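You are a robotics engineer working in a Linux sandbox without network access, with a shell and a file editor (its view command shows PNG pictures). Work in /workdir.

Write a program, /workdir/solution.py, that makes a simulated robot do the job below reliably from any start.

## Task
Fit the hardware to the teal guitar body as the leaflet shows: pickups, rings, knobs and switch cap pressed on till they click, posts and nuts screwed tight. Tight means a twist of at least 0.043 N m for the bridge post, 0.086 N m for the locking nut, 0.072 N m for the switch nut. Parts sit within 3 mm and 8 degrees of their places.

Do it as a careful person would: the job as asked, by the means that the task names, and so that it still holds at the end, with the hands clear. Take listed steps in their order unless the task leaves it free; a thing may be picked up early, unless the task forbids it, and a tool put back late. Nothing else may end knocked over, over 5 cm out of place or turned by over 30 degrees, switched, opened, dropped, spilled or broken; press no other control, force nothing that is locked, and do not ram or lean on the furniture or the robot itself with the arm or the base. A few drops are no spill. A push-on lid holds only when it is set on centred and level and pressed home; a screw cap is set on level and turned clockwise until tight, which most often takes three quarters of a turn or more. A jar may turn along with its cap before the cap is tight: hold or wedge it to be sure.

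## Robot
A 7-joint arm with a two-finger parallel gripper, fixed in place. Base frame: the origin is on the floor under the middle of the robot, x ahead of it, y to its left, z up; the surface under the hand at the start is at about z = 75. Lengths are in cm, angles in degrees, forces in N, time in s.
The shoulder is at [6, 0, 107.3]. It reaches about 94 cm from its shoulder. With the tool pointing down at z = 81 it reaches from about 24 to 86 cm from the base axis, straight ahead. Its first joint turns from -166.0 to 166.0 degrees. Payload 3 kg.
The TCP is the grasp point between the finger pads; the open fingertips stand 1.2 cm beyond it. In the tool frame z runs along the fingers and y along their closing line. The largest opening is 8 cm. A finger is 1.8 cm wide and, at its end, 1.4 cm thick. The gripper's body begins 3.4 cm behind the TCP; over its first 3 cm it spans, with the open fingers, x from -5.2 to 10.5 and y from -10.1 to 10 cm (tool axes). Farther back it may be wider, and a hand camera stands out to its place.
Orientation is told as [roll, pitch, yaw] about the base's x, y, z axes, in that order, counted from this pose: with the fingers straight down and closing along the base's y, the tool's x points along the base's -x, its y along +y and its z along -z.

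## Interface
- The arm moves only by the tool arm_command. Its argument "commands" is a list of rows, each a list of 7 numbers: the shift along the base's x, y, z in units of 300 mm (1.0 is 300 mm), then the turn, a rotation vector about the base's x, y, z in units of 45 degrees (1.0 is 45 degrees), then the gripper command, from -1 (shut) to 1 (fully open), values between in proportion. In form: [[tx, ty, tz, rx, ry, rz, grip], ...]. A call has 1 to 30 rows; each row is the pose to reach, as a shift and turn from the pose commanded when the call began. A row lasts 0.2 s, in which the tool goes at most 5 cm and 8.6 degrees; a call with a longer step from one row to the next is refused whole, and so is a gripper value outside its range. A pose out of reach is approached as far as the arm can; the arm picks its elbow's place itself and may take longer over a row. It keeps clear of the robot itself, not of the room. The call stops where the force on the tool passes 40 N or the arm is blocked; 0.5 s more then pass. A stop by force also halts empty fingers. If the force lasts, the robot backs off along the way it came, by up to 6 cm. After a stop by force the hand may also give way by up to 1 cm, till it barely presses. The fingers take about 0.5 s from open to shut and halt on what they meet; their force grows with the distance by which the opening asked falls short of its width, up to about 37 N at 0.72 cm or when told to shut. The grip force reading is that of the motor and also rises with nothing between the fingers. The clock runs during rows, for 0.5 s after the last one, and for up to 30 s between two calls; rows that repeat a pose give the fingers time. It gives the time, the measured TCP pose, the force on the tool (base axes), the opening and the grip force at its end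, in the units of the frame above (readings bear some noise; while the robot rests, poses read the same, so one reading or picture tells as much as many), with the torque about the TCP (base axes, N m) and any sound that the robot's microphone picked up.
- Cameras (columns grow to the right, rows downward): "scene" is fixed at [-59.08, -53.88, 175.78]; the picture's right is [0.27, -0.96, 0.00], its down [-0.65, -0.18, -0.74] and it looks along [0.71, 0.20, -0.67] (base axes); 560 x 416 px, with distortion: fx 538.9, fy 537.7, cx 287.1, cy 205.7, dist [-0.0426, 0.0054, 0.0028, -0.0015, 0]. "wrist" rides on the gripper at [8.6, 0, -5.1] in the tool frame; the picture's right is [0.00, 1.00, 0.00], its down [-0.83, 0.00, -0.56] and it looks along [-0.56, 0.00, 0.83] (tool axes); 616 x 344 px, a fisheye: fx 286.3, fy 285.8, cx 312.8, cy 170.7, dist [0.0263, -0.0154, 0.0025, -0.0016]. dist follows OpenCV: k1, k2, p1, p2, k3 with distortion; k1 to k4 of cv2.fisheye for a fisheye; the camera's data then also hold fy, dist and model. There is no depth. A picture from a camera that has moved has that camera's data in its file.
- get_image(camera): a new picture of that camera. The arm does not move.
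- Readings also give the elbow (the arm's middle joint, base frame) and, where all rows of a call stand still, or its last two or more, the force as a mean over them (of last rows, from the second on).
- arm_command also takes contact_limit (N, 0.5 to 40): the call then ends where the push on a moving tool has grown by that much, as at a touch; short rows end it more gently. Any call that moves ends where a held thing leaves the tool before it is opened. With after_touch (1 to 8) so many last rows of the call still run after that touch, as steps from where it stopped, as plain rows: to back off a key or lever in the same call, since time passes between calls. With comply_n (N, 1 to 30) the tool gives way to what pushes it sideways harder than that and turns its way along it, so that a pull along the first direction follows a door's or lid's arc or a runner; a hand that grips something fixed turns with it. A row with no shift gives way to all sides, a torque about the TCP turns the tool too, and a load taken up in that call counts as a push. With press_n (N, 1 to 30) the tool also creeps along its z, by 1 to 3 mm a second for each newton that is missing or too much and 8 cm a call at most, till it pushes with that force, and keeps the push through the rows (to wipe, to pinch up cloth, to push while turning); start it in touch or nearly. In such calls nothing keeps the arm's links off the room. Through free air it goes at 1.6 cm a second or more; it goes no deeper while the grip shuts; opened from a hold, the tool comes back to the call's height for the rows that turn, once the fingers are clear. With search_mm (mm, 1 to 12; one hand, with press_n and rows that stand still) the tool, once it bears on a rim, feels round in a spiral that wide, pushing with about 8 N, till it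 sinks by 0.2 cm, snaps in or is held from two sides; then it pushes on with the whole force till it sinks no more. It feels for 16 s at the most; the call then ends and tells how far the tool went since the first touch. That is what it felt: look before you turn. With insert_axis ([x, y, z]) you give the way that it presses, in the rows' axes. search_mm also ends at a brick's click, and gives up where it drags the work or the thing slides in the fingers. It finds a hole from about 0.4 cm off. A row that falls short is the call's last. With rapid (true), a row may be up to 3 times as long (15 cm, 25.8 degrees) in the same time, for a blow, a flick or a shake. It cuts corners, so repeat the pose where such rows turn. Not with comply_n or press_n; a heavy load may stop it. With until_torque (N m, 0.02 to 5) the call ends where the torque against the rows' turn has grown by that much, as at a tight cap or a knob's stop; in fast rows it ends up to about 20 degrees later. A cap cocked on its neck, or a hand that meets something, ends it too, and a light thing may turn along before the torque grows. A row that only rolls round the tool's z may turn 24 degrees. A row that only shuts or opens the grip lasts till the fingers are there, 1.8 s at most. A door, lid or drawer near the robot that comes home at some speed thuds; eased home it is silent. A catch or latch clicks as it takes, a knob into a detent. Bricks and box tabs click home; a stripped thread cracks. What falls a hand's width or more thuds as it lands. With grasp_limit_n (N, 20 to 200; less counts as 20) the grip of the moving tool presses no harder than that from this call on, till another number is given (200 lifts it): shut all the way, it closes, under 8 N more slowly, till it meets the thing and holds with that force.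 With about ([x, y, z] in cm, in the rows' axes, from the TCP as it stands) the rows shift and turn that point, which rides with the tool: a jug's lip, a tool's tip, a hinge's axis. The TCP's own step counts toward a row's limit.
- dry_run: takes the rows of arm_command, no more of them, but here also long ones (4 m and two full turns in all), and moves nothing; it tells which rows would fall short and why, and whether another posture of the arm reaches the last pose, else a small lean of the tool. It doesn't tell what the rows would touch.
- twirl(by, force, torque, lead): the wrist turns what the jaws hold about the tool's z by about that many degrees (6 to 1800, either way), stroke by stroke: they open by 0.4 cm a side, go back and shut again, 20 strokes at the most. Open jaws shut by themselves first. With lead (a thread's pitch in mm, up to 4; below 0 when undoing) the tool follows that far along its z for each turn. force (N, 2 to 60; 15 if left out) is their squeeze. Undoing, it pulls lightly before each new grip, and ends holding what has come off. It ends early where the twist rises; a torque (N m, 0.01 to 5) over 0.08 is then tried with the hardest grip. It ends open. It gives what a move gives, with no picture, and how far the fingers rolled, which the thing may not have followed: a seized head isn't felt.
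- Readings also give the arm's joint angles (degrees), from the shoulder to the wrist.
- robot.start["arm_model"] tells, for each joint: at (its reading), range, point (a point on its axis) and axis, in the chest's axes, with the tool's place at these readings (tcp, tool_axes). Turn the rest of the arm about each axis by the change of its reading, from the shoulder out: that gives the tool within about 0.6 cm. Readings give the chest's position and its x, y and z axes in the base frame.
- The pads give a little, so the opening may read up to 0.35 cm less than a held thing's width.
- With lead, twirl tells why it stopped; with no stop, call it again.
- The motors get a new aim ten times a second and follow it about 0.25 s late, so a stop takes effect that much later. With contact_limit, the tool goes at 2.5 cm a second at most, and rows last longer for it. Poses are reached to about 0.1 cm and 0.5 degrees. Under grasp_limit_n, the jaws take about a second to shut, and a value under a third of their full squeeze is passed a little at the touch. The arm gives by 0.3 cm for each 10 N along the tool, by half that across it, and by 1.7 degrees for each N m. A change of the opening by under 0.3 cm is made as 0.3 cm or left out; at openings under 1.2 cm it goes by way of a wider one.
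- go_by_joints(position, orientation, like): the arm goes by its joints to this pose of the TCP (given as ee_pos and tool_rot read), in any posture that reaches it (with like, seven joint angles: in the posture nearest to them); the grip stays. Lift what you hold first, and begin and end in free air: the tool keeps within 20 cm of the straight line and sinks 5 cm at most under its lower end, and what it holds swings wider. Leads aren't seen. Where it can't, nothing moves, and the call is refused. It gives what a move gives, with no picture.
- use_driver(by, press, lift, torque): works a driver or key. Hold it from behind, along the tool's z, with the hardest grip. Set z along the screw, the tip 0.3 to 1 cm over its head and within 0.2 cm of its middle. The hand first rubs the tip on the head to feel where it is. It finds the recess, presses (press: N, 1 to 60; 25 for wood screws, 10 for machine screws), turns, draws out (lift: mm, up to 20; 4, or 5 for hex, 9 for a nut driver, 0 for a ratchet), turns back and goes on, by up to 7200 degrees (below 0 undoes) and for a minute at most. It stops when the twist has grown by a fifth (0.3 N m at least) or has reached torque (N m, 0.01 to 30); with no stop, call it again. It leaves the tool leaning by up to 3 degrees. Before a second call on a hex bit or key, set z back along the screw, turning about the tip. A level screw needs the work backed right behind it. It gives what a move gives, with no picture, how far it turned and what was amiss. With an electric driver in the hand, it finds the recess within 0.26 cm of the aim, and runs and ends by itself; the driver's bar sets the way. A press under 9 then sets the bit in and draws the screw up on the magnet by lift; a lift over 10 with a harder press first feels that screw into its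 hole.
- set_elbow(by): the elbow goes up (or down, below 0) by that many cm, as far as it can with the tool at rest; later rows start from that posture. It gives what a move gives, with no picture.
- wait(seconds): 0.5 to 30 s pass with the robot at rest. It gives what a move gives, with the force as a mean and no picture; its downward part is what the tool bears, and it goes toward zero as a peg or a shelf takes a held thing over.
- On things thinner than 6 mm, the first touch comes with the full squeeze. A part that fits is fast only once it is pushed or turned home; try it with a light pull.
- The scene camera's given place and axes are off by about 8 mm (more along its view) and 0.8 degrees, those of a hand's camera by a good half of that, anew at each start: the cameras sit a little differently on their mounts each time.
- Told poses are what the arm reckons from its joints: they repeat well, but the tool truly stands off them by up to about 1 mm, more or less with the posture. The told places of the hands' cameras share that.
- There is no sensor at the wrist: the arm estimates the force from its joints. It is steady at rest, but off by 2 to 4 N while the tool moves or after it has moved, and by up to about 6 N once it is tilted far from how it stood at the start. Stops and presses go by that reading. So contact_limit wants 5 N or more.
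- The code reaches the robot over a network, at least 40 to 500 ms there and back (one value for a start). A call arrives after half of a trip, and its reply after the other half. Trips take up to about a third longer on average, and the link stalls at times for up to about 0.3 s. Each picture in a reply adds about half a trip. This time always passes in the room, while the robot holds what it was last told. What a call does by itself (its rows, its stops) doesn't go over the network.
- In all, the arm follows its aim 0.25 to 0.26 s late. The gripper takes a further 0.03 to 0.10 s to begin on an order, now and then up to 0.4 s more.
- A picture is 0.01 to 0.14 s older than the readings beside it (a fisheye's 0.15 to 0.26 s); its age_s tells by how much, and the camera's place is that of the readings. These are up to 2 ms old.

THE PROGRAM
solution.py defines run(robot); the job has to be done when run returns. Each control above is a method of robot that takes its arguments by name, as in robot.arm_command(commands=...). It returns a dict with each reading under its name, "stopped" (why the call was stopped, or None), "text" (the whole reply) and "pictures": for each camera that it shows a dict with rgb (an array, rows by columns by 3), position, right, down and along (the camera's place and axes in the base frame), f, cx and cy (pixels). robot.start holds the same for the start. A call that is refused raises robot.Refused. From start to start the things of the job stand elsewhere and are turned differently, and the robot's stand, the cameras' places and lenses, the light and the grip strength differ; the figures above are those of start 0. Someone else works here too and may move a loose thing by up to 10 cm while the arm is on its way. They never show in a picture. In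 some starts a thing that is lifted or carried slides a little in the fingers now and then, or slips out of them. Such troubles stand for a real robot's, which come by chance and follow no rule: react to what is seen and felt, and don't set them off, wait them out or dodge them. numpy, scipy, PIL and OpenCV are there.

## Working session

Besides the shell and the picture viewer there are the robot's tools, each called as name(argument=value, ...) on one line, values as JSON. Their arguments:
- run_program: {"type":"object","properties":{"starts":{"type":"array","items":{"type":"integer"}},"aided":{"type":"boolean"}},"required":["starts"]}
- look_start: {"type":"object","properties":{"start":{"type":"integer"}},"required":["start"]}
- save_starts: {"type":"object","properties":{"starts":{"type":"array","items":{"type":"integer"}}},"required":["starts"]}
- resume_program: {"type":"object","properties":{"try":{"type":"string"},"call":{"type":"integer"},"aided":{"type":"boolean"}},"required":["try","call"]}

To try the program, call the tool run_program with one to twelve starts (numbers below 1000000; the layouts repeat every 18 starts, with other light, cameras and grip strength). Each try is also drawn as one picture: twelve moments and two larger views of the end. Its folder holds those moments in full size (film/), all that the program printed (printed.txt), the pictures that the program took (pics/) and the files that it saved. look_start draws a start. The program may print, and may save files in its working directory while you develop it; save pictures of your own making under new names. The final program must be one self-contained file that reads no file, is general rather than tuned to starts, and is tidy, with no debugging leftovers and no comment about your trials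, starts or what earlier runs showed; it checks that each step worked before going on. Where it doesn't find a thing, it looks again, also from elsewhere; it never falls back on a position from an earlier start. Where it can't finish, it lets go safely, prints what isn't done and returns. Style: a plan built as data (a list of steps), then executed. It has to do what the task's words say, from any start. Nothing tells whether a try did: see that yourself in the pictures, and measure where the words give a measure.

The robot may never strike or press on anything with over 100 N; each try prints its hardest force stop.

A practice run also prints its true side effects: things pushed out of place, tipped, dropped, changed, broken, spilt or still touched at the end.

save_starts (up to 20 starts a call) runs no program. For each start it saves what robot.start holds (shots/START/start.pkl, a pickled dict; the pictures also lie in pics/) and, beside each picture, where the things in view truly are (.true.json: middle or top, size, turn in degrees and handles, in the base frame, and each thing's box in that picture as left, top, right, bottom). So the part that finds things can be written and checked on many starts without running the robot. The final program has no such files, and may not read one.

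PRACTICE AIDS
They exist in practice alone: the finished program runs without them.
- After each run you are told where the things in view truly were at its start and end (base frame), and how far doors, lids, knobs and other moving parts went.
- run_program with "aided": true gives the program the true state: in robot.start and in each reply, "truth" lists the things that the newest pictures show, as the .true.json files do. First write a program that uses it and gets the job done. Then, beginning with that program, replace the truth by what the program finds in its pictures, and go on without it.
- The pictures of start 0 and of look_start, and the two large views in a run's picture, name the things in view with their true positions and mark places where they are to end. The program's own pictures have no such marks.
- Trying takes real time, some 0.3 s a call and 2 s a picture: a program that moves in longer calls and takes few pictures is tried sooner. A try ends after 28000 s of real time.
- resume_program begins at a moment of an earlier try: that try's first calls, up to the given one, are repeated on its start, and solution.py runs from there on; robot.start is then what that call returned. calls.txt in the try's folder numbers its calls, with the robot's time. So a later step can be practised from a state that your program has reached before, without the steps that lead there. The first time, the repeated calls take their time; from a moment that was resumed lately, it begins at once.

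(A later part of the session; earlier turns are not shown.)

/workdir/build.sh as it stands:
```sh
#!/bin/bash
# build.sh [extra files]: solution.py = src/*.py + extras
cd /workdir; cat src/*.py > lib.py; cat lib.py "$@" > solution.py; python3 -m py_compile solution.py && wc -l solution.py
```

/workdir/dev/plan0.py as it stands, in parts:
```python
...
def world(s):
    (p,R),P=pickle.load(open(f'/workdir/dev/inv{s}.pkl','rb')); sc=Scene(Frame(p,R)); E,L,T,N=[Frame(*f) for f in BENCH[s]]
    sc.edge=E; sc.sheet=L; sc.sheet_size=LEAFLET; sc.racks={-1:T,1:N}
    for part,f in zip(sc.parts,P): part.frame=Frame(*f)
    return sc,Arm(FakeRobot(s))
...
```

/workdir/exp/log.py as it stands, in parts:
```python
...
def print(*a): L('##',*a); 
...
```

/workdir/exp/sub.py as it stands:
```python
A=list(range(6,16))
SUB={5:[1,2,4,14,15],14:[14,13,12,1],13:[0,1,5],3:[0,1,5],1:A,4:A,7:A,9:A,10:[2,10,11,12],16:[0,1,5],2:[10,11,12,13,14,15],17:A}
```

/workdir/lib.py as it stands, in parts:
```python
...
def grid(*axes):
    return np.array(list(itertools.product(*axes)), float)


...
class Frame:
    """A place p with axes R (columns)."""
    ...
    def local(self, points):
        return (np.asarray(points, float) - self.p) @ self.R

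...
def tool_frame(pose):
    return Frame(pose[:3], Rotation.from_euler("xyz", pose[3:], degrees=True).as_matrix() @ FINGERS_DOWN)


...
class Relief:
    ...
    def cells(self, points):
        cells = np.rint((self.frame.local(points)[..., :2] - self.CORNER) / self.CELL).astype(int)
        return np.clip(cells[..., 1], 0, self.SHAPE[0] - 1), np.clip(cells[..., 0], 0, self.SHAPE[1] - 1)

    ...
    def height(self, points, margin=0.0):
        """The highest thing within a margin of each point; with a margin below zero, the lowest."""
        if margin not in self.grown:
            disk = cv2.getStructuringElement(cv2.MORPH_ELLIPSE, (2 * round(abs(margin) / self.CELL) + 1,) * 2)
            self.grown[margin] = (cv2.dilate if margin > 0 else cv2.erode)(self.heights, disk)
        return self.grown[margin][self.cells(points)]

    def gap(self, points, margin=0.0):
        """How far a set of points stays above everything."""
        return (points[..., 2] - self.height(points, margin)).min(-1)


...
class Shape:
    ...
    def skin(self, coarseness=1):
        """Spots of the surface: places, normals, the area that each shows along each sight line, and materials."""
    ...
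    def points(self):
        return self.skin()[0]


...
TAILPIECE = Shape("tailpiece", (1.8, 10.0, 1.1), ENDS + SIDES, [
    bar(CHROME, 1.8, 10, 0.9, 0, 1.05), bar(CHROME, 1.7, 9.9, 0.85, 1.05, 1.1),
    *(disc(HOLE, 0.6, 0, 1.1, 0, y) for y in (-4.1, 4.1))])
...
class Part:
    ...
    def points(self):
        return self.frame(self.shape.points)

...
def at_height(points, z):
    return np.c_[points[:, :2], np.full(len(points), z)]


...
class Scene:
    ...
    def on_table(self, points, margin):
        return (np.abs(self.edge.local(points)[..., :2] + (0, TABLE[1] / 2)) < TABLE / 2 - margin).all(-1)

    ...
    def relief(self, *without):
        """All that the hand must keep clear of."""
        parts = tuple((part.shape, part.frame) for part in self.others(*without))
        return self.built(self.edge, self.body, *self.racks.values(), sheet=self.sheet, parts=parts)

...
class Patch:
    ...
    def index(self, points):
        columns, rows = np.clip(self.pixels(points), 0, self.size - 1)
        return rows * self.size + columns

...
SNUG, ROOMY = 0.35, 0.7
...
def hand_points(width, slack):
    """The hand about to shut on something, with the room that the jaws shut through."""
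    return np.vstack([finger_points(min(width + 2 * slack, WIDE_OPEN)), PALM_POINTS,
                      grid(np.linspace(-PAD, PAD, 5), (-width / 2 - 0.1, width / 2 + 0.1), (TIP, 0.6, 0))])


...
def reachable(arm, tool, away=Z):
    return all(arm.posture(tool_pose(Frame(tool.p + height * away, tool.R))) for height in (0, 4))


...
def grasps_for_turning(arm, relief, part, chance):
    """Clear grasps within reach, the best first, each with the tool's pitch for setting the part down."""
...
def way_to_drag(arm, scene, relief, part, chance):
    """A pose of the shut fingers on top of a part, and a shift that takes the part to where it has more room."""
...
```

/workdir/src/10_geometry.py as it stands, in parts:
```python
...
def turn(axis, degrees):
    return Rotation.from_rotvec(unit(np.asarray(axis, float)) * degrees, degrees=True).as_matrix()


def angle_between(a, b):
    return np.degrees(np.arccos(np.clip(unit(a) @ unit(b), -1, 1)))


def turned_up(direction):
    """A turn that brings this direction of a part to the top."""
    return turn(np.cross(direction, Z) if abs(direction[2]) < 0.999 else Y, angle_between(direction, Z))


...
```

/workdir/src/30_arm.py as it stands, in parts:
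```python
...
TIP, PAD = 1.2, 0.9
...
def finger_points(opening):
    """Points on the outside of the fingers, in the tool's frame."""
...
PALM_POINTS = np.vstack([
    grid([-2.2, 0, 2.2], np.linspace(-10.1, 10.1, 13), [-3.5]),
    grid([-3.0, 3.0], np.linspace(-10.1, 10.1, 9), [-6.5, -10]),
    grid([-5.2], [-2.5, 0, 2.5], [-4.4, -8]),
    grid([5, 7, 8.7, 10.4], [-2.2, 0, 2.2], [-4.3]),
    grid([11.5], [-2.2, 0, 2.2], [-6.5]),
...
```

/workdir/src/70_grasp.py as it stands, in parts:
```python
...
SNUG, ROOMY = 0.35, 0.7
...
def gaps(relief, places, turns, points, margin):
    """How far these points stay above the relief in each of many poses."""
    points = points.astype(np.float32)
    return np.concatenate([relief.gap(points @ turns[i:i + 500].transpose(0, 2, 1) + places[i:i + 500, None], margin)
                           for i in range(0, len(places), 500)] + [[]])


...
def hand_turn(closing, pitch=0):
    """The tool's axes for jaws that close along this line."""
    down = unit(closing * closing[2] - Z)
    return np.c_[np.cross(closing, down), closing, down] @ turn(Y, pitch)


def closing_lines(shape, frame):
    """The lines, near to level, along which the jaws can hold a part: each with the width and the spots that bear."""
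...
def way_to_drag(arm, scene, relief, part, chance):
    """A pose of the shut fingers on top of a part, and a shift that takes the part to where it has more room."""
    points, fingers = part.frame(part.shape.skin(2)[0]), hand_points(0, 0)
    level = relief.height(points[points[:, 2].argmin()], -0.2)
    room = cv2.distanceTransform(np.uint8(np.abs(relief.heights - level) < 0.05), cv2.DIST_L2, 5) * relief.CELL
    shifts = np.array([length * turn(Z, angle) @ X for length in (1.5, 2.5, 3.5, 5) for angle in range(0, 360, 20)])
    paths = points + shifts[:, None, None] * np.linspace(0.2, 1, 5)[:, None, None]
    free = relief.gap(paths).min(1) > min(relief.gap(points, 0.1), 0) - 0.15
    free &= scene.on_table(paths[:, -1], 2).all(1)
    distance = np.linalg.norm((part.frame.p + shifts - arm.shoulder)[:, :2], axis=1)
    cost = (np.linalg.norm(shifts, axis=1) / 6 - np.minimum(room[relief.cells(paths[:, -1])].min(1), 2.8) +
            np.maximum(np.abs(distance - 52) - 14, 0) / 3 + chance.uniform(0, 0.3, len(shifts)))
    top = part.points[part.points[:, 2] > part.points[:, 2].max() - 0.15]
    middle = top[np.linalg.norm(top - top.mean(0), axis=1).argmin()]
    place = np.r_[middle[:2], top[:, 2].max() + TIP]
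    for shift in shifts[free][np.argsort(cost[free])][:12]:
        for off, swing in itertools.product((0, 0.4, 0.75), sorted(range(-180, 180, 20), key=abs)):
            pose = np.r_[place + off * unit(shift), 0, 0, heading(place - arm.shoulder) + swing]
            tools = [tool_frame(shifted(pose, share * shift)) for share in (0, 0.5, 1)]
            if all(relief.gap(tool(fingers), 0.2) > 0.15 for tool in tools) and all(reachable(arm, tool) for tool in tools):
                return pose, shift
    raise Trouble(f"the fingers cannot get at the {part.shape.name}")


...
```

```bash
cd /workdir; cat src/60_scene.py src/65_fit.py; cat dev/plan1.py dev/plan0.py dev/lg.sh
```

```text
# ---------------------------------------------------------------- what is known of the table

class Part:
    """A part and its frame, which is None while it is held or lost.

    A fitted part has a seat: its frame on the body. laid_along is where its top pointed when the hand set it down.
    """

    def __init__(self, shape, side, frame=None):
        self.shape, self.side, self.frame = shape, side, frame
        self.seat = self.last_seen = self.laid_along = None

    @property
    def points(self):
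        return self.frame(self.shape.points)

    def lose(self, near):
        self.frame, self.last_seen, self.laid_along = None, near, None


def at_height(points, z):
    return np.c_[points[:, :2], np.full(len(points), z)]


def circle(x, y, radius, z):
    angles = np.arange(12) * np.pi / 6
    return at_height(np.c_[x + radius * np.cos(angles), y + radius * np.sin(angles)], z)


def rectangle(size, x, y, z):
    return at_height(CORNERS * size[:2] + (x, y), z)


BUSHINGS = [(-3.8, -3.7), (-3.8, 3.7)]
STUDS = [(-8.6, -4.1), (-8.6, 4.1)]
POTS = [(-5.0, 9.8), (-10.2, 10.4), (-14.8, 7.6)]
SWITCH = (15.0, -8.4)
BODY_PINS = [(*place, radius, height) for places, radius, height in (
    (BUSHINGS, 0.6, 0.55), (STUDS, 0.7, 0.33), (STUDS, 0.3, 2.2), (POTS, 0.65, 0.2), (POTS, 0.3, 1.15),
    ([SWITCH], 0.6, 0.85), ([SWITCH], 0.2, 2.3)) for place in places]
BODY_HOLLOWS = [rectangle(CAVITY, x, 0, -1.0) for x in (BRIDGE_CAVITY, NECK_CAVITY)] + [rectangle((5.3, 5.7), 17.35, 0, -1.6)]
TAIL, NECK = -1, 1
RACK_PINS = {TAIL: [(4.7, -9.2, 0.5, 0.9), (4.7, -4.6, 0.5, 0.9)], NECK: [(4.5, 8.55, 0.5, 1.6), (-5.1, 8.55, 0.2, 1.0)]}
PEDESTAL = (4.5, 8.55, 1.1, 1.0)
TABLE = np.array([108.0, 48.0])
STOCK = ([(shape, TAIL) for shape in (KNOB, KNOB, KNOB, TAILPIECE, BRIDGE, LOCKING_NUT, LOCKING_NUT, POST, POST)] +
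         [(shape, NECK) for shape in (CAP, BLACK_PICKUP, CHROME_PICKUP, RING, RING, PLATE, SWITCH_NUT)])


class Scene:
    def __init__(self, body):
        self.body, self.racks, self.tint = body, {}, np.ones(3)
        self.parts = [Part(shape, side) for shape, side in STOCK]
        self.guess_bench()

    def guess_bench(self):
        """Until the leaflet is found, a wider and nearer one stands in for it."""
        self.edge = self.body @ Frame((0, 19.5, -BODY_THICKNESS))
        self.sheet = self.body @ Frame((2, -16, -BODY_THICKNESS), turn(Z, 180) @ turn(X, 90 - LEAFLET_LEAN))
        self.sheet_size = LEAFLET + (16, 0)

    @property
    def table(self):
        return self.body.p[2] - BODY_THICKNESS

    def move_body(self, body):
        self.body = body
        for part in self.parts:
            if part.seat:
                part.frame = body @ part.seat

    def others(self, *parts):
        return [part for part in self.parts if part.frame and part not in parts]

    def blocks(self):
        """What stands at each cavity."""
        return {x: [CAVITY] + [(*part.shape.size[:2], part.seat.p[2] + part.shape.size[2] / 2) for part in self.parts
                               if part.seat and part.seat.p[0] == x] for x in (BRIDGE_CAVITY, NECK_CAVITY)}

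    def slabs(self):
        """The outlines of the tops that things can lie on, lowest first, each with the height that it stands on."""
        slabs = [(rack(rectangle(RACK, 0, 0, 0)), self.table) for rack in self.racks.values()]
        slabs += [(rack(circle(*PEDESTAL)), rack.p[2]) for side, rack in self.racks.items() if side == NECK]
        return slabs + [(self.body(at_height(BODY_OUTLINE, 0)), self.table)]

    def pins(self):
        pins = [(rack(circle(*pin)), rack.p[2]) for side, rack in self.racks.items() for pin in RACK_PINS[side]]
        return pins + [(self.body(circle(*pin)), self.body.p[2]) for pin in BODY_PINS]

    def stand(self):
        """The corners of the lower part of the leaflet and of what props it."""
        sheet = self.sheet(rectangle((self.sheet_size[0] + 1.6, 10.6), 0, 5, 0.3))
        return np.vstack([sheet, at_height(self.sheet(rectangle(self.sheet_size + 1.6, 0, 15.5, 0)), self.table)])

    def on_table(self, points, margin):
        return (np.abs(self.edge.local(points)[..., :2] + (0, TABLE[1] / 2)) < TABLE / 2 - margin).all(-1)

    def ground(self):
        """The table, the racks and the body."""
        return self.built(self.edge, self.body, *self.racks.values())

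    def relief(self, *without):
        """All that the hand must keep clear of."""
        parts = tuple((part.shape, part.frame) for part in self.others(*without))
        return self.built(self.edge, self.body, *self.racks.values(), sheet=self.sheet, parts=parts)

    @functools.lru_cache(3)
    def built(self, *frames, sheet=None, parts=()):
        """The frames tell one state of the scene from another."""
        relief = Relief(self.edge, self.table)
        for outline, _ in self.slabs():
            relief.add_prism(outline)
        for outline in BODY_HOLLOWS:
            relief.add_hollow(self.body(outline))
        if sheet:
            for outline, _ in self.pins():
                relief.add_prism(outline)
            for y in np.arange(0, self.sheet_size[1], 0.5):
                relief.add_prism(sheet(rectangle((self.sheet_size[0] + 0.6, 1.4), 0, y + 0.5, 0)))
            relief.add_prism(self.edge(rectangle((150, 30), 0, -TABLE[1] - 17.5, 100)))
        for shape, frame in parts:
            relief.add_points(frame(shape.points))
        return relief


# ---------------------------------------------------------------- finding a part in pictures

EDGE, EDGE_WIDTH = 10, 0.25
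NEARBY = grid(*[(0, -0.3, 0.3, -0.6, 0.6)] * 2, [0])
COMPASS = np.array([turn(Z, angle) @ X for angle in range(0, 360, 45)])


def wood_tint(views):
    colours = np.vstack([view.rgb[view.usable > 0][::7] for view in views]).astype(float)
    red, green, blue = colours.T
    wooden = (red > 1.12 * green) & (red < 1.8 * green) & (blue < 0.85 * green) & (blue > 0.3 * green) & (green > 25)
    return np.median(colours[wooden] / green[wooden, None], 0)


def ramp(values, middle, half_width):
    return np.clip((values - middle) / half_width, -1, 1)


def rate_materials(rgb, bare, cell):
    """For each material, how well each pixel fits it rather than the wood or the teal round it: about -1 to 1."""
    def blur(image, reach):
        size = int(reach / cell) | 1
        return cv2.blur(cv2.blur(image, (size, size)), (size, size))

    def round_about(image, weight, default):
        return (blur(image * weight, 2.5) + 0.02 * default) / (blur(weight, 2.5) + 0.02)

    r, g, b = np.moveaxis(cv2.GaussianBlur(rgb, (0, 0), 0.04 / cell), -1, 0)
    light = (r + g) / 2
    red, blue, shade = (r - g) / (light + 6), (b - light) / (light + 6), np.log(light + 6)
    teal = ramp(red, -0.5, -0.15)
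    wood = (bare & (np.abs(red) < 0.1) & (blue > -0.45) & (blue < 0.2) & (light > 14)).astype(np.float32)
    red, blue = red - round_about(red, wood, 0.02), blue - round_about(blue, wood, -0.09)
    around = round_about(light, np.maximum(wood, teal > 0), 45)
    lit, brown = light / around, (light - b / 1.5) / (0.4 * around)
    grey = (blue / 0.52 - red / 0.22) / 2
    rough = blur(np.abs(shade - blur(shade, 0.25)), 0.15)
    smooth = blur(shade, 0.15)
    ring = np.array([np.roll(smooth, np.rint(way[:2] * 0.53 / cell).astype(int), (0, 1)) for way in COMPASS])
    rated = np.zeros((EDGE + 6, *light.shape), np.float32)
    rated[CHROME] = ramp(grey, 0.35, 0.25)
    rated[CREAM] = np.minimum(rated[CHROME], ramp(lit, 0.55, 0.2))
    rated[BLACK] = np.minimum(ramp(np.maximum(brown, 0) + 0.3 * lit, 0.5, -0.35), ramp(lit, 1.0, -0.4))
    rated[ORANGE] = ramp(red, 0.25, 0.12)
    rated[GOLD] = np.minimum(ramp(blue, -0.3, -0.15), 0.5 - rated[ORANGE])
    rated[INLAY] = 0.5 - 0.4 * np.maximum(rated[GOLD], 0)
    for material, standing_out in ((HOLE, ring.min(0) - smooth), (PIP, smooth - ring.max(0))):
        rated[material] = 0.5 + 2 * ramp(cv2.dilate(standing_out, np.ones((int(0.2 / cell) | 1,) * 2)), 0.08, 0.2)
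    rated = np.minimum(rated, 2.5 - 1.75 * (teal + 1))
    rated[MIRROR] = 0.5 * np.maximum(ramp(grey, 0.2, 0.25), ramp(rough, 0.06, 0.04))
    looks = cv2.GaussianBlur(np.dstack([shade, 2 * red, blue]), (0, 0), 0.045 / cell)
    down, right = np.gradient(looks, cell, axis=(0, 1))
    across = np.array([np.linalg.norm(down * np.cos(a) - right * np.sin(a), axis=-1) for a in np.arange(6) * np.pi / 6])
    rated[EDGE:] = 2 * (np.tanh(across / 2.5) - np.tanh(np.roll(across, 3, 0) / 2.5))
    return rated


class Patch:
    """What a picture shows round a place, laid out on a level plane and rated for each material."""

    def __init__(self, view, scene, centre, reach, cell):
        self.eye, self.level, self.cell = view.frame.p.astype(np.float32), float(centre[2]), cell
        self.corner = (centre[:2] - reach).astype(np.float32)
        steps = np.arange(-reach, reach, cell)
        self.rgb, known = from_above(view, Frame(centre), steps, steps)
        self.size = len(steps)
        plain, self.heights = np.zeros(known.shape, np.uint8), np.zeros(known.shape, np.float32)
        self.draw(plain, scene.edge(rectangle(TABLE, 0, -TABLE[1] / 2 - 0.2, 0)), 1)
        for outline, foot in scene.slabs():
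            for z in np.linspace(foot, outline[0, 2], 8):
                self.draw(self.heights, at_height(outline, z), z)
        for outline in BODY_HOLLOWS:
            self.draw(self.heights, scene.body(at_height(outline, 0)), 0)
        for z in np.linspace(-BODY_THICKNESS, 0, 12):
            self.draw(plain, scene.body(at_height(BODY_OUTLINE * 1.01, z)), 0)
        self.draw(plain, scene.body(at_height(BODY_OUTLINE * 0.97, 0)), 1)
        for points in [scene.stand()] + [np.vstack([outline, at_height(outline, foot)]) for outline, foot in scene.pins()]:
            self.hide(plain, points)
        self.known = cv2.erode(np.uint8(known) & plain, np.ones((int(0.25 / cell) | 1,) * 2, np.uint8)) > 0
        rated = rate_materials(self.rgb / scene.tint.astype(np.float32), self.known, cell)
        self.known[[0, -1]] = self.known[:, [0, -1]] = False
        self.rated = np.rint(rated * self.known * 50).astype(np.int8)

    def pixels(self, points):
        share = (self.eye[2] - self.level) / np.maximum(self.eye[2] - points[..., 2], 1) / self.cell
        return [np.clip((points[..., i] - self.eye[i]) * share + (self.eye[i] - self.corner[i]) / self.cell + 0.5,
                        -1e4, 1e4).astype(np.int32) for i in (0, 1)]

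    def index(self, points):
        columns, rows = np.clip(self.pixels(points), 0, self.size - 1)
        return rows * self.size + columns

    def draw(self, image, outline, value):
        cv2.fillPoly(image, [np.stack(self.pixels(outline), -1)], float(value))

    def hide(self, image, points):
        cv2.fillConvexPoly(image, cv2.convexHull(np.stack(self.pixels(points), -1)), 0)

    def forget(self, points):
        """Takes out of the ratings what shows a thing that is known."""
        mask = np.zeros(self.known.shape, np.uint8)
        mask.flat[self.index(points)] = 1
        mask = cv2.dilate(mask, np.ones((int(0.45 / self.cell) | 1,) * 2, np.uint8))
        self.rated[:, mask > 0] = 0
        self.known &= mask == 0


class Evidence:
    """Some pictures of a place, against which poses of a part are rated."""

    def __init__(self, views, scene, centre, reach, cell, *sought):
        self.patches = [Patch(view, scene, centre, reach, cell) for view in views]
        self.ground, self.relief = scene.ground(), scene.relief(*sought)
        for part in scene.others(*sought):
            self.forget(part)

    def forget(self, part):
        for patch in self.patches:
            patch.forget(part.points)

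    def rate(self, shape, places, turns, coarseness):
        """For each pose, the area that looks like the part less the area that does not, and the area in view."""
        spots, normals, shown, materials = shape.skin(coarseness)
        places, turns = places.astype(np.float32), turns.astype(np.float32)
        points = spots @ turns.transpose(0, 2, 1) + places[:, None]
        rising = turns[:, 2] @ normals.T
        shiny = (materials == CHROME) | (materials == CREAM)
        score, area = np.zeros((2, len(places)))
        for patch in self.patches:
            sight = unit(patch.eye - places)
            local = np.einsum("kij,ki->kj", turns, sight)
            facing = np.maximum(local @ normals.T, 0)
            index, line = patch.index(points), (local @ SIGHT_LINES.T).argmax(1)
            weight = facing * shown[line] * (points[..., 2] > patch.heights.take(index) - 0.3)
            looks = np.where(shiny & (2 * facing * rising - sight[:, 2:] < 0.15), MIRROR, materials)
            rated = patch.rated.take(looks * patch.size ** 2 + index)
            score += (weight * (rated if coarseness < 3 else np.maximum(rated, 0))).sum(1) / 50
            area += (weight * patch.known.take(index)).sum(1)
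            if coarseness < 3:
                score += self.rate_outline(patch, shape.outline[line] @ turns.transpose(0, 2, 1), places, sight)
        return score, area

    @staticmethod
    def rate_outline(patch, outline, places, sight):
        spots, stretches = np.split(outline, 2, 1)
        points = spots + places[:, None]
        along = stretches[..., :2] - stretches[..., 2:] * (sight[:, :2] / sight[:, 2:])[:, None]
        way = np.rint(np.arctan2(along[..., 1], along[..., 0]) * 6 / np.pi).astype(np.int32) % 6
        index = patch.index(points)
        weight = np.hypot(along[..., 0], along[..., 1]) * sight[:, 2:] * (points[..., 2] > patch.heights.take(index) - 0.3)
        return EDGE_WIDTH * (weight * patch.rated.take((EDGE + way) * patch.size ** 2 + index)).sum(1) / 50

    def merit(self, shape, places, turns, coarseness):
        """The rating of each pose, less a charge for reaching into the ground or for a half that nothing bears."""
        score, area = self.rate(shape, places, turns, coarseness)
        spots = shape.skin(2)[0] @ turns.transpose(0, 2, 1)
        points = spots + places[:, None]
        sunk = np.maximum(-self.ground.gap(points, -0.2) - 0.08, 0)
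        gaps = points[..., 2] - self.relief.height(points, 0.2)
        afloat = np.max([np.where(spots @ way > -0.05, gaps, 9).min(1) for way in COMPASS], 0)
        upright = turns[:, 2, 2] > 0.7
        return score + area * (0.02 * upright - sunk - 0.5 * np.maximum(afloat - 0.1, 0))

    def improve(self, shape, places, turns, coarseness, steps, tilting):
        """Each pose goes, again and again, to the mean of the best poses scattered round it."""
        chance = np.random.default_rng(0)
        levers = np.array([np.hypot(*np.delete(shape.size, axis)) / 2.5 for axis in range(3)])
        count = len(places)

        def changed(turns, changes):
            small = changes / levers if tilting else changes[..., :1] * turns[..., 2, :] / levers[2]
            return turns @ Rotation.from_rotvec(small.reshape(-1, 3)).as_matrix().reshape(*small.shape, 3)

        for step in steps:
            changes = chance.normal(size=(count, 20 if tilting else 12, 6)) * step
            changes = np.concatenate([changes, -changes], 1)
            merits = self.merit(shape, (places[:, None] + changes[..., :3]).reshape(-1, 3),
                                changed(turns[:, None], changes[..., 3:]).reshape(-1, 3, 3), coarseness)
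            best = np.argsort(-merits.reshape(count, -1))[:, :7]
            change = np.einsum("k,nkc->nc", np.arange(7, 0, -1) / 28, changes[np.arange(count)[:, None], best])
            places, turns = places + change[:, :3], changed(turns, change[:, 3:])
        merits = self.merit(shape, places, turns, coarseness)
        order = np.argsort(-merits)
        return places[order], turns[order], merits[order]

    def seeds(self, shape, spots, up, count):
        """The likeliest poses, none of them alike, of the part at these spots with this direction of it on top."""
        yaws = np.arange(0, 180, 10) if not shape.round else [0] if abs(up[2]) > 0.99 else np.arange(0, 360, 45)
        turns = np.array([turn(Z, yaw) @ turned_up(up) for yaw in yaws])
        places, turns = np.repeat(spots, len(turns), 0), np.tile(turns, (len(spots), 1, 1))
        scores = np.zeros(len(places))
        for i in range(0, len(places), 1000):
            some = slice(i, i + 1000)
            points = shape.skin(3)[0] @ turns[some].transpose(0, 2, 1)
            places[some, 2] = self.ground.height(places[some], 0.2) - points[..., 2].min(1)
            places[some, 2] -= np.minimum(self.ground.gap(points + places[some, None], -0.2), 0) / 2
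            scores[some] = self.rate(shape, places[some], turns[some], 3)[0]
        chosen = []
        while len(chosen) < count and scores.max() > -1e9:
            chosen.append(scores.argmax())
            alike = np.abs(turns - turns[chosen[-1]]).max((1, 2)) < 0.8
            scores[alike & (np.linalg.norm(places - places[chosen[-1]], axis=1) < 0.5 + 0.3 * shape.radius)] = -1e9
        return places[chosen], turns[chosen]

    def search(self, shape, spots, count=2):
        """The best pose of the part at or near any of these spots, its merit, and its merit for each cm2 in view.

        A pose that leans on something has to fit clearly better than one of the part's own rests.
        """
        leaning = [turn(Y, 45), turn(Y, 135)] if shape.round else [turn(axis, 20) for axis in (X, -X, Y, -Y)]
        step_near = np.ptp(self.ground.height(spots[0] + shape.radius * COMPASS, 0.2)) > 0.3
        seeds = [self.seeds(shape, spots, up, count) for up in [*shape.rests, *(np.array(leaning * int(step_near)).reshape(-1, 3, 3) @ Z)]]
        found = []
        for tilting, some in ((False, seeds[:len(shape.rests)]), (True, seeds)):
            places, turns, _ = self.improve(shape, *map(np.concatenate, zip(*some)), 2, np.geomspace(0.35, 0.08, 10), tilting)
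            places, turns = places[[0, 1, 2, 0]], np.concatenate([turns[:3], turns[:1] @ turn(Y, 180)])
            places, turns, merits = self.improve(shape, places, turns, 1, np.geomspace(0.12, 0.02, 10), tilting)
            frame, area = Frame(places[0], turns[0]), self.rate(shape, places[:1], turns[:1], 1)[1][0] + np.prod(shape.size[:2])
            doubt = 0 if not tilting else 0.04 if shape.nearest_rest(frame.R[2:])[0][0] > 7 and self.uneven(shape, frame) else 0.25
            found.append((merits[0] - area * doubt, frame, merits[0], merits[0] / area))
        return max(found, key=lambda entry: entry[0])[1:]

    def uneven(self, shape, frame):
        return np.ptp(self.relief.height(frame(shape.points), 0.2)) > 0.3

    def scan(self, shape, spots):
        """Like search, among many spots."""
        places, turns = self.seeds(shape, spots, Z, 12)
        scores = self.rate(shape, places, turns, 3)[0]
        apart = []
        for place in places[scores >= 0.5 * scores[0]]:
            if all(np.linalg.norm(place - other) > shape.radius for other in apart):
                apart.append(place)
        reach = max(1, shape.radius / 3)
        return max((self.search(shape, place + NEARBY * reach, 1) for place in apart[:3]), key=lambda found: found[1])
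from plan0 import *
import lib
class FakeHand(Hand):
    def carry(s,part,grasp,tool):
        hold=grasp.tool.inverse@part.frame; part.frame=come_to_rest(part.shape,tool@hold,s.scene.relief(part))
        s.txt+='(%d>%d w%.1f)'%(np.degrees(np.arcsin(grasp.tool.R[2,0])),np.degrees(np.arcsin(tool.R[2,0])),grasp.width)
    def topple(s,part,outward):
        F=Frame(part.frame.p+1.7*outward,turn(np.cross(Z,outward),90)@part.frame.R); part.frame=Frame((*F.p[:2],s.scene.table+.65),F.R); s.txt+='TOPPLE'
    def drag(s,part,relief):
        pose,shift=way_to_drag(s.arm,s.scene,relief,part,s.chance); s.txt+='DRAG%.1f'%np.linalg.norm(shift); part.frame=come_to_rest(part.shape,Frame(part.frame.p+shift,part.frame.R),relief)
for s in eval(sys.argv[1]):
    sc,arm=world(s); t0=time.time(); out=[]; F=Fitter.__new__(Fitter); F.arm=arm; F.scene=sc; F.hand=h=FakeHand(arm,sc)
    for step in PLAN:
        part=F.choose(step); h.txt=''
        try:
            for i in range(7):
                if F.fitting_grasp(part,step): break
                h.txt+=' %d'%angle_between(part.frame.up,Z); h.rearrange(part)
            else: h.txt+=' LOOP'
        except Trouble as e: h.txt+=' TROUBLE '+str(e)
        if h.txt: out.append(step.shape.name.replace('switch ','s').replace('bridge ','').replace(' pickup','P').replace('pickup ','')+h.txt)
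        part.seat=Frame((*step.place,step.home+step.shape.size[2]/2)); sc.move_body(sc.body)
    print(s,'%ds'%(time.time()-t0),[attitude_at(arm,sc.body,p)[0] for p in POTS],'; '.join(out),flush=True)
from fit0 import *
class FakeRobot:
    def __init__(s,n): s.start=pickle.load(open(f'/workdir/shots/{n}/start.pkl','rb'))
def world(s):
    (p,R),P=pickle.load(open(f'/workdir/dev/inv{s}.pkl','rb')); sc=Scene(Frame(p,R)); E,L,T,N=[Frame(*f) for f in BENCH[s]]
    sc.edge=E; sc.sheet=L; sc.sheet_size=LEAFLET; sc.racks={-1:T,1:N}
    for part,f in zip(sc.parts,P): part.frame=Frame(*f)
    return sc,Arm(FakeRobot(s))
TIPS={POST:.3,TAILPIECE:.3,LOCKING_NUT:.3,BRIDGE:.25,CHROME_PICKUP:1.4,BLACK_PICKUP:1.4,RING:.28,PLATE:-.15,SWITCH_NUT:.15,CAP:.5,KNOB:.35}
if __name__=='__main__':
  ch=np.random.default_rng(0)
  for s in eval(sys.argv[1]):
    sc,arm=world(s); t0=time.time(); out=[]
    for sh in TIPS:
      for part in [p for p in sc.parts if p.shape is sh]:
        txt=''
        for i in range(4):
            rel=sc.relief(part); g=grasp_for_fitting(arm,rel,part,TIPS[sh] if sh is not PLATE or part.frame.p[2]>76.8 else .03)
            if g: txt+='' if g[0].opening-g[0].width>1 else ' snug'; break
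            txt+=' %d'%angle_between(part.frame.up,Z)
            spots=free_spots(arm,sc,rel,sh.radius*.8,part.frame.p,ch); tool=None
            for k,(g,pitch) in enumerate(grasps_for_turning(arm,rel,part,ch)):
                hold=g.tool.inverse@part.frame; tool=place_to_set_down(arm,rel,spots,hold(sh.points),g.width,pitch)
                if tool or k>5: break
            if not tool: txt+=' NO'+('GRASP' if 'k' not in dir() or g==[] else 'PLACE')+str(sc.body.local(part.frame.p).round(0)[:2])+' r%d'%np.hypot(*part.frame.p[:2]); break
            F=tool@hold; lean,rest=sh.nearest_rest(F.R[2:]); z=F(sh.points)[:,2].min()-rel.height(F.p)
            txt+='(%d>%d w%.1f%s o%.1f r%d l%d d%.2f)'%(np.degrees(np.arcsin(g.tool.R[2,0])),pitch,g.width,'' if g.opening-g.width>.8 else 's',np.linalg.norm((g.tool((0,0,.6))-part.frame.p)[:2]),np.degrees(np.arcsin(g.tool.R[2,1])),lean[0],z)
            up=F.R[2]; r=rest[0]
            if sh.round: r=turn(Z,heading(up))@r
            F=Frame(F.p,turned_up(F.R@r)@F.R); part.frame=Frame(F.p-Z*(F(sh.points)[:,2].min()-rel.height(F.p)),F.R)
        if txt: out.append(sh.name.replace('switch ','s').replace('bridge ','').replace(' pickup','P').replace('pickup ','')+txt)
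        part.frame=None
    print(s,'%ds'%(time.time()-t0),'; '.join(out))
#!/bin/bash
# lg.sh run start [from] [to]
grep -v "contact_limit=5 " /workdir/runs/$(printf %03d $1)_start$2/log.txt | sed 's/stopped in row [0-9]*: //; s/ was asked.*//; s/the tool went since the first touch/went/; s/it sank and bears again.*/sank/; s/the twist at the wrist.*/TIGHT/; s/(the readings.*//; s/  */ /g; s/by=720,force=15,//; s/fingers rolled: //' | awk -v a=${3:-0} -v b=${4:-99999} '$1+0>=a && $1+0<=b' | cut -c1-150
```

```bash
cd /workdir; python3 - <<'E'
import re
p='src/10_geometry.py'; s=open(p).read()
s=s.replace('''    return turn(np.cross(direction, Z) if abs(direction[2]) < 0.999 else Y, angle_between(direction, Z))''','''    return turn(np.cross(direction, Z) if np.hypot(*direction[:2]) > 1e-6 else Y, angle_between(direction, Z))''')
open(p,'w').write(s)
E
./build.sh exp/log.py exp/only.py exp/sub.py; cat exp/only.py; cd dev; export OMP_NUM_THREADS=1; timeout 500 python3 plan1.py "[4,10,11,12,14]"
```

```text
2073 solution.py
KEY={44.79: 0, 48.17: 1, 4.74: 2, 43.64: 3, 36.92: 4, 42.05: 5, 45.4: 6, 47.78: 7, 37.25: 8, 30.84: 9, 51.71: 10, 33.85: 11, 26.89: 12, 39.88: 13, 37.73: 14, 28.81: 15, 42.41: 16, 52.03: 17}
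FULL=list(PLAN)
def only(robot):
    k=KEY[robot.start['ee_pos'][0]]
    return [FULL[i] for i in SUB.get(k,range(16))]
4 10s [0, 0, 0] tailpiece 12(-3>7 w1.8); locking nut 179(51>-27 w1.6) 89(51>-27 w1.6); bridge 12(0>0 w1.3); scap 89(0>0 w1.6) 90(51>-27 w1.1); knob 42(11>-27 w2.5); knob 89(-27>51 w2.5)
10 8s [0, 0, 0] tailpiece 0DRAG1.5 0DRAG1.5 0DRAG1.5 0DRAG1.5 0DRAG1.5 0DRAG1.5 0DRAG1.5 LOOP; bridge 16(-7>3 w1.3); chromeP 26(0>0 w3.8); blackP 17(-7>-15 w3.8); scap 89(-27>51 w1.1); knob 89(0>0 w1.4) 89(51>-27 w2.5); knob 37(31>-3 w2.5)
11 5s [0, 0, 0] locking nut 0(0>0 w1.6); bridge 89(-19>-19 w1.3)TOPPLE 0(0>0 w1.3); blackP 13(0>11 w3.8); snut 38(3>43 w1.8); scap 89(51>-27 w1.1)
12 6s [0, 0, 0] post 37(27>-7 w1.8); tailpiece 14(0>-11 w1.8); locking nut 0(0>0 w1.6); blackP 14(0>11 w3.8); scap 89(51>-27 w1.1); knob 38(35>-3 w2.5); knob 37(11>47 w2.5)
14 5s [12, 12, 0] post 37(0>35 w1.8); bridge 15(-11>0 w1.3); blackP 15(0>-15 w3.8); snut 0(0>0 w1.8); scap 89(-27>51 w1.1); knob 41(19>-19 w2.5)
```

```bash
cd /workdir/dev; export OMP_NUM_THREADS=1; cat > p10.py <<'E'
from plan0 import *
sc,arm=world(10)
part=[p for p in sc.parts if p.shape is TAILPIECE][0]
print(part.frame.p, part.frame.yaw, angle_between(part.frame.up,Z), sc.body.local(part.frame.p), np.hypot(part.frame.p[0]-6,part.frame.p[1]), sc.racks[-1].local(part.frame.p))
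rel=sc.relief(part)
for p in sc.parts:
    if p.side==-1: print(p.shape.name, part.frame.local(p.frame.p).round(1))
for yaw in part.frame.yaw+np.array([90,-90]):
    tip=part.frame.p+(0.3-0.55)*Z
    tool=tool_frame(np.r_[tip,0,0,yaw])@Frame(-TIP*Z)
    print(yaw, rel.gap(tool(hand_points(1.8,SNUG)),0.2), reachable(arm,tool), rel.gap(tool(finger_points(2.5)),0.2), rel.gap(tool(PALM_POINTS),0.2))
print(len(list(grasps_for_turning(arm,rel,part,np.random.default_rng(0)))))
E
python3 p10.py
```

```text
[ 47.72 -11.39  75.57] 91.34091348256877 0.0001620618913188485 [-22.62  -0.21  -3.59] 43.243649521852596 [ 9.8   0.79 -0.49]
knob [-19.2 -10.2   0.7]
knob [-11.    7.3   1.3]
knob [-16.   14.6   0.7]
tailpiece [0. 0. 0.]
bridge [-18.2   7.9   1.1]
locking nut [-3.8  9.   1.1]
locking nut [-4.9 -8.1  1. ]
bridge post [-4.5 14.4  0.4]
bridge post [ -2.3 -15.8   0.4]
181.34091348256877 -0.7424686080578766 False -0.7424686080578766 0.8575252884265012
1.3409134825687659 -0.7424686080578766 True -0.7424686080578766 0.8575252884265012
0
```

```bash
cd /workdir; python3 - <<'E'
p='src/70_grasp.py'; s=open(p).read()
old=s[s.index("    shifts = np.array([length * turn(Z, angle) @ X for length in (1.5"):s.index("    top = part.points[part.points[:, 2] > part.points[:, 2].max() - 0.15]")]
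new='''    shifts = np.array([length * turn(Z, part.frame.yaw + angle) @ X for length, angle in grid((1.5, 2.5, 3.5, 5, 7, 9), range(0, 360, 15))])
    paths = points + shifts[:, None, None] * np.linspace(0.125, 1, 8)[:, None, None]
    free = relief.gap(paths).min(1) > min(relief.gap(points, 0.1), 0) - 0.15
    free &= scene.on_table(paths[:, -1], 2).all(1)
    tcps = at_height(part.frame.p + shifts, level + 0.3 + TIP)
    hemmed_in = np.all([gaps(relief, tcps, np.tile(hand_turn(closing), (len(tcps), 1, 1)), hand_points(width, ROOMY), 0.3) < 0
                        for closing, width, _ in closing_lines(part.shape, part.frame)], 0)
    distance = np.linalg.norm((tcps - arm.shoulder)[:, :2], axis=1)
    cost = (np.linalg.norm(shifts, axis=1) / 6 - np.minimum(room[relief.cells(paths[:, -1])].min(1), 2.8) + 3 * hemmed_in +
            np.maximum(np.abs(distance - 52) - 14, 0) / 3 + chance.uniform(0, 0.3, len(shifts)))
'''
s=s.replace(old,new)
open(p,'w').write(s)
E
./build.sh exp/log.py exp/only.py exp/sub.py; cd dev; export OMP_NUM_THREADS=1; timeout 500 python3 plan1.py "[10,3,7,16]"
```

```text
2076 solution.py
10 10s [0, 0, 0] tailpiece 0DRAG1.5 0DRAG1.5 0DRAG1.5 0DRAG1.5 0DRAG1.5 0DRAG1.5 0DRAG1.5 LOOP; bridge 16(7>-3 w1.3); chromeP 26(0>23 w7.0); blackP 17(7>15 w3.8); scap 89(0>0 w1.6) 89(51>-27 w1.1); knob 89(0>0 w1.4) 89(51>-27 w2.5); knob 37(31>-3 w2.5)
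3 14s [0, 0, 0] bridge 89DRAG2.5 89(0>0 w1.3)TOPPLE 0DRAG3.5; blackP 0(-7>-7 w3.8); scap 89(0>0 w1.6) 90(51>-27 w1.1); knob 31(31>0 w2.5); knob 179(0>0 w2.5) 179(51>-27 w2.5) 89(51>-27 w2.5)
7 5s [0, 0, 0] post 37DRAG2.5 37(35>0 w1.8); bridge 0(0>0 w1.3); chromeP 17(0>-11 w7.0); blackP 20(-18>-19 w3.8); scap 89(51>-27 w1.1); knob 40(39>0 w2.5)
16 4s [0, 0, 0] post 124(51>-23 w1.8) 36(35>0 w1.8); tailpiece 12(0>11 w1.8); bridge 0DRAG3.5; scap 89(-27>51 w1.1); knob 41(19>-19 w2.5)
```

```bash
cd /workdir/dev; export OMP_NUM_THREADS=1; cat >> p10.py <<'E'
import lib
ch=np.random.default_rng(0)
pose,shift=way_to_drag(arm,sc,rel,part,ch); print(pose, shift@sc.body.R)
img=np.clip((rel.heights-75)*45,0,255).astype(np.uint8); img=cv2.cvtColor(img,cv2.COLOR_GRAY2BGR)
r,c=rel.cells(part.points); img[r,c]=(0,0,255)
r0,c0=int(r.mean()),int(c.mean())
cv2.imwrite('/workdir/pics/p10.png',cv2.resize(img[r0-170:r0+170,c0-150:c0+150],None,fx=2,fy=2,interpolation=0))
points=part.frame(part.shape.skin(2)[0])
level = rel.height(points[points[:, 2].argmin()], -0.2); print(level)
for L in (1.5,3.5,5,7,9,11):
  for a in (0,15,30,45,60,75,90,105,255,270,285,300,330):
    s=L*turn(Z,part.frame.yaw+a)@X
    paths=points+s*np.linspace(.125,1,8)[:,None,None]
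    fr=rel.gap(paths).min()
    t=at_height((part.frame.p+s)[None],level+.3+TIP)
    g=[gaps(rel,t,hand_turn(c)[None],hand_points(w,ROOMY),.3)[0] for c,w,_ in closing_lines(part.shape,part.frame)]
    g2=[gaps(rel,t,hand_turn(c)[None],hand_points(w,SNUG),.2)[0] for c,w,_ in closing_lines(part.shape,part.frame)]
    if fr>-.15: print(L,a,(s@sc.body.R).round(1),round(fr,2),np.round(g,1),np.round(g2,1))
E
python3 p10.py | tail -50
```

```text
[ 47.72 -11.39  75.57] 91.34091348256877 0.0001620618913188485 [-22.62  -0.21  -3.59] 43.243649521852596 [ 9.8   0.79 -0.49]
knob [-19.2 -10.2   0.7]
knob [-11.    7.3   1.3]
knob [-16.   14.6   0.7]
tailpiece [0. 0. 0.]
bridge [-18.2   7.9   1.1]
locking nut [-3.8  9.   1.1]
locking nut [-4.9 -8.1  1. ]
bridge post [-4.5 14.4  0.4]
bridge post [ -2.3 -15.8   0.4]
181.34091348256877 -0.7424686080578766 False -0.7424686080578766 0.8575252884265012
1.3409134825687659 -0.7424686080578766 True -0.7424686080578766 0.8575252884265012
0
[ 47.87 -11.54  77.32   0.     0.   -95.42] [1.03 1.09 0.  ]
74.961555
1.5 0 [1.5 0.  0. ] 0.06 [-3.9 -3.9] [-1.3 -1.3]
1.5 15 [1.4 0.4 0. ] 0.06 [-1.3 -1.3] [-1.3 -1.3]
1.5 30 [1.3 0.8 0. ] 0.06 [-1.3 -1.3] [-0.8 -0.8]
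1.5 45 [1.  1.1 0. ] 0.06 [-1.3 -1.3] [-0.8 -0.8]
1.5 60 [0.7 1.3 0. ] 0.06 [-0.8 -0.8] [-0.8 -0.8]
1.5 75 [0.3 1.5 0. ] 0.06 [-0.8 -0.8] [-0.8 -0.8]
1.5 90 [-0.   1.5  0. ] 0.06 [-0.8 -0.8] [-0.8 -0.8]
1.5 105 [-0.4  1.4  0. ] 0.06 [-0.8 -0.8] [-0.8 -0.8]
1.5 255 [-0.3 -1.5  0. ] 0.06 [-0.8 -0.8] [-0.8 -0.8]
1.5 270 [ 0.  -1.5  0. ] 0.06 [-0.8 -0.8] [-0.8 -0.8]
1.5 285 [ 0.4 -1.4  0. ] 0.06 [-1.3 -1.3] [-0.8 -0.8]
1.5 300 [ 0.8 -1.3  0. ] 0.06 [-3.9 -3.9] [-1.3 -1.3]
1.5 330 [ 1.3 -0.7  0. ] 0.06 [-3.9 -3.9] [-1.3 -1.3]
3.5 45 [2.4 2.5 0. ] 0.06 [-3.9 -3.9] [-3.9 -3.9]
3.5 60 [1.7 3.1 0. ] 0.06 [-3.9 -3.9] [-3.9 -3.9]
3.5 75 [0.8 3.4 0. ] 0.06 [-3.9 -3.9] [-3.9 -3.9]
3.5 90 [-0.1  3.5  0. ] 0.06 [-1.3 -1.3] [-0.8 -0.8]
3.5 270 [ 0.1 -3.5  0. ] 0.06 [-3.9 -3.9] [-1.3 -1.3]
3.5 285 [ 1.  -3.4  0. ] 0.06 [-3.9 -3.9] [-3.9 -3.9]
3.5 300 [ 1.8 -3.   0. ] 0.06 [-3.9 -3.9] [-3.9 -3.9]
5 60 [2.4 4.4 0. ] 0.06 [-3.9 -3.9] [-3.9 -3.9]
5 75 [1.2 4.9 0. ] 0.06 [-3.9 -3.9] [-3.9 -3.9]
5 90 [-0.1  5.   0. ] 0.06 [-1.3 -1.3] [-0.8 -0.8]
5 270 [ 0.1 -5.   0. ] 0.06 [-3.9 -3.9] [-1.3 -1.3]
5 285 [ 1.4 -4.8  0. ] 0.06 [-3.9 -3.9] [-3.9 -3.9]
7 75 [1.6 6.8 0. ] 0.06 [-3.9 -3.9] [-3.9 -3.9]
7 90 [-0.2  7.   0. ] 0.06 [-1.3 -1.3] [-0.8 -0.8]
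7 270 [ 0.2 -7.   0. ] 0.06 [-3.9 -3.9] [-1.3 -1.3]
7 285 [ 2.  -6.7  0. ] 0.06 [-3.9 -3.9] [-3.9 -3.9]
9 75 [2.1 8.8 0. ] 0.06 [-3.9 -3.9] [-3.9 -3.9]
9 90 [-0.2  9.   0. ] 0.06 [-2. -2.] [-1.9 -1.9]
9 270 [ 0.2 -9.   0. ] 0.06 [-3.9 -3.9] [-1.3 -1.3]
11 90 [-0.3 11.   0. ] 0.06 [-0.8 -0.8] [-0.8 -0.8]
11 270 [  0.3 -11.    0. ] 0.06 [-0.8 -1.3] [-0.8 -0.9]
```

View /workdir/pics/p10.png

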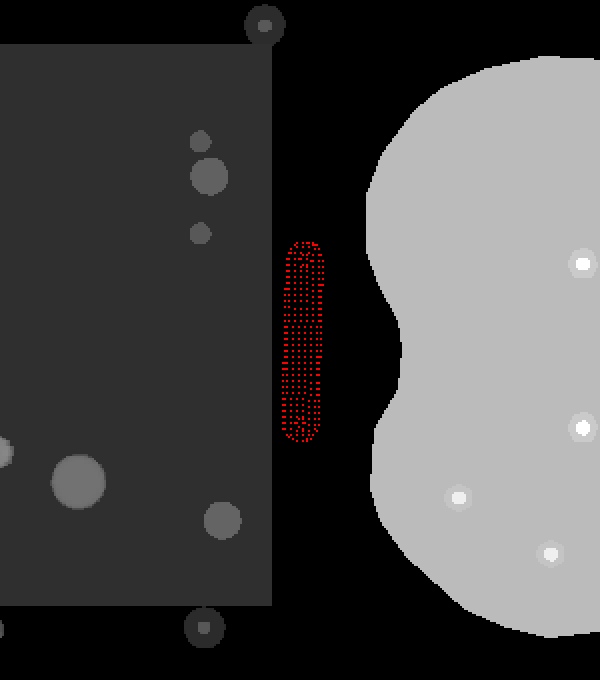

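```bash
cd /workdir; sed -i 's/grid((1.5, 2.5, 3.5, 5, 7, 9), range(0, 360, 15))/grid((1.5, 2.5, 3.5, 5, 7, 10, 13, 16), range(0, 360, 15))/; s/np.linspace(0.125, 1, 8)\[:, None, None\]/np.linspace(0.1, 1, 10)[:, None, None]/' src/70_grasp.py; ./build.sh exp/log.py exp/only.py exp/sub.py; cd dev; export OMP_NUM_THREADS=1; timeout 500 python3 plan1.py "[10,3,7,16]"
```

```text
2076 solution.py
10 10s [0, 0, 0] tailpiece 0DRAG1.5 0DRAG1.5 0DRAG1.5 0DRAG1.5 0DRAG1.5 0DRAG1.5 0DRAG1.5 LOOP; bridge 16(7>-3 w1.3); chromeP 26(0>0 w3.8); blackP 17(-7>-15 w3.8); scap 89(-27>51 w1.1); knob 89(0>0 w1.4) 90(51>-27 w2.5); knob 37(31>-3 w2.5)
3 13s [0, 0, 0] bridge 89DRAG2.5 89(0>0 w1.3)TOPPLE 0DRAG3.5; blackP 0(-7>-7 w3.8); scap 89(0>0 w1.6) 90(51>-27 w1.1); knob 31(31>0 w2.5); knob 179(0>0 w2.5) 179(51>-27 w2.5) 89(51>-27 w2.5)
7 5s [0, 0, 0] post 37DRAG2.5 37(35>0 w1.8); bridge 0(0>0 w1.3); chromeP 17(0>-11 w7.0); blackP 20(-18>-19 w3.8); scap 89(51>-27 w1.1); knob 40(39>0 w2.5)
16 4s [0, 0, 0] post 124(51>-23 w1.8) 36(35>0 w1.8); tailpiece 12(0>11 w1.8); bridge 0DRAG3.5; scap 89(-27>51 w1.1); knob 41(-3>35 w2.5)
```

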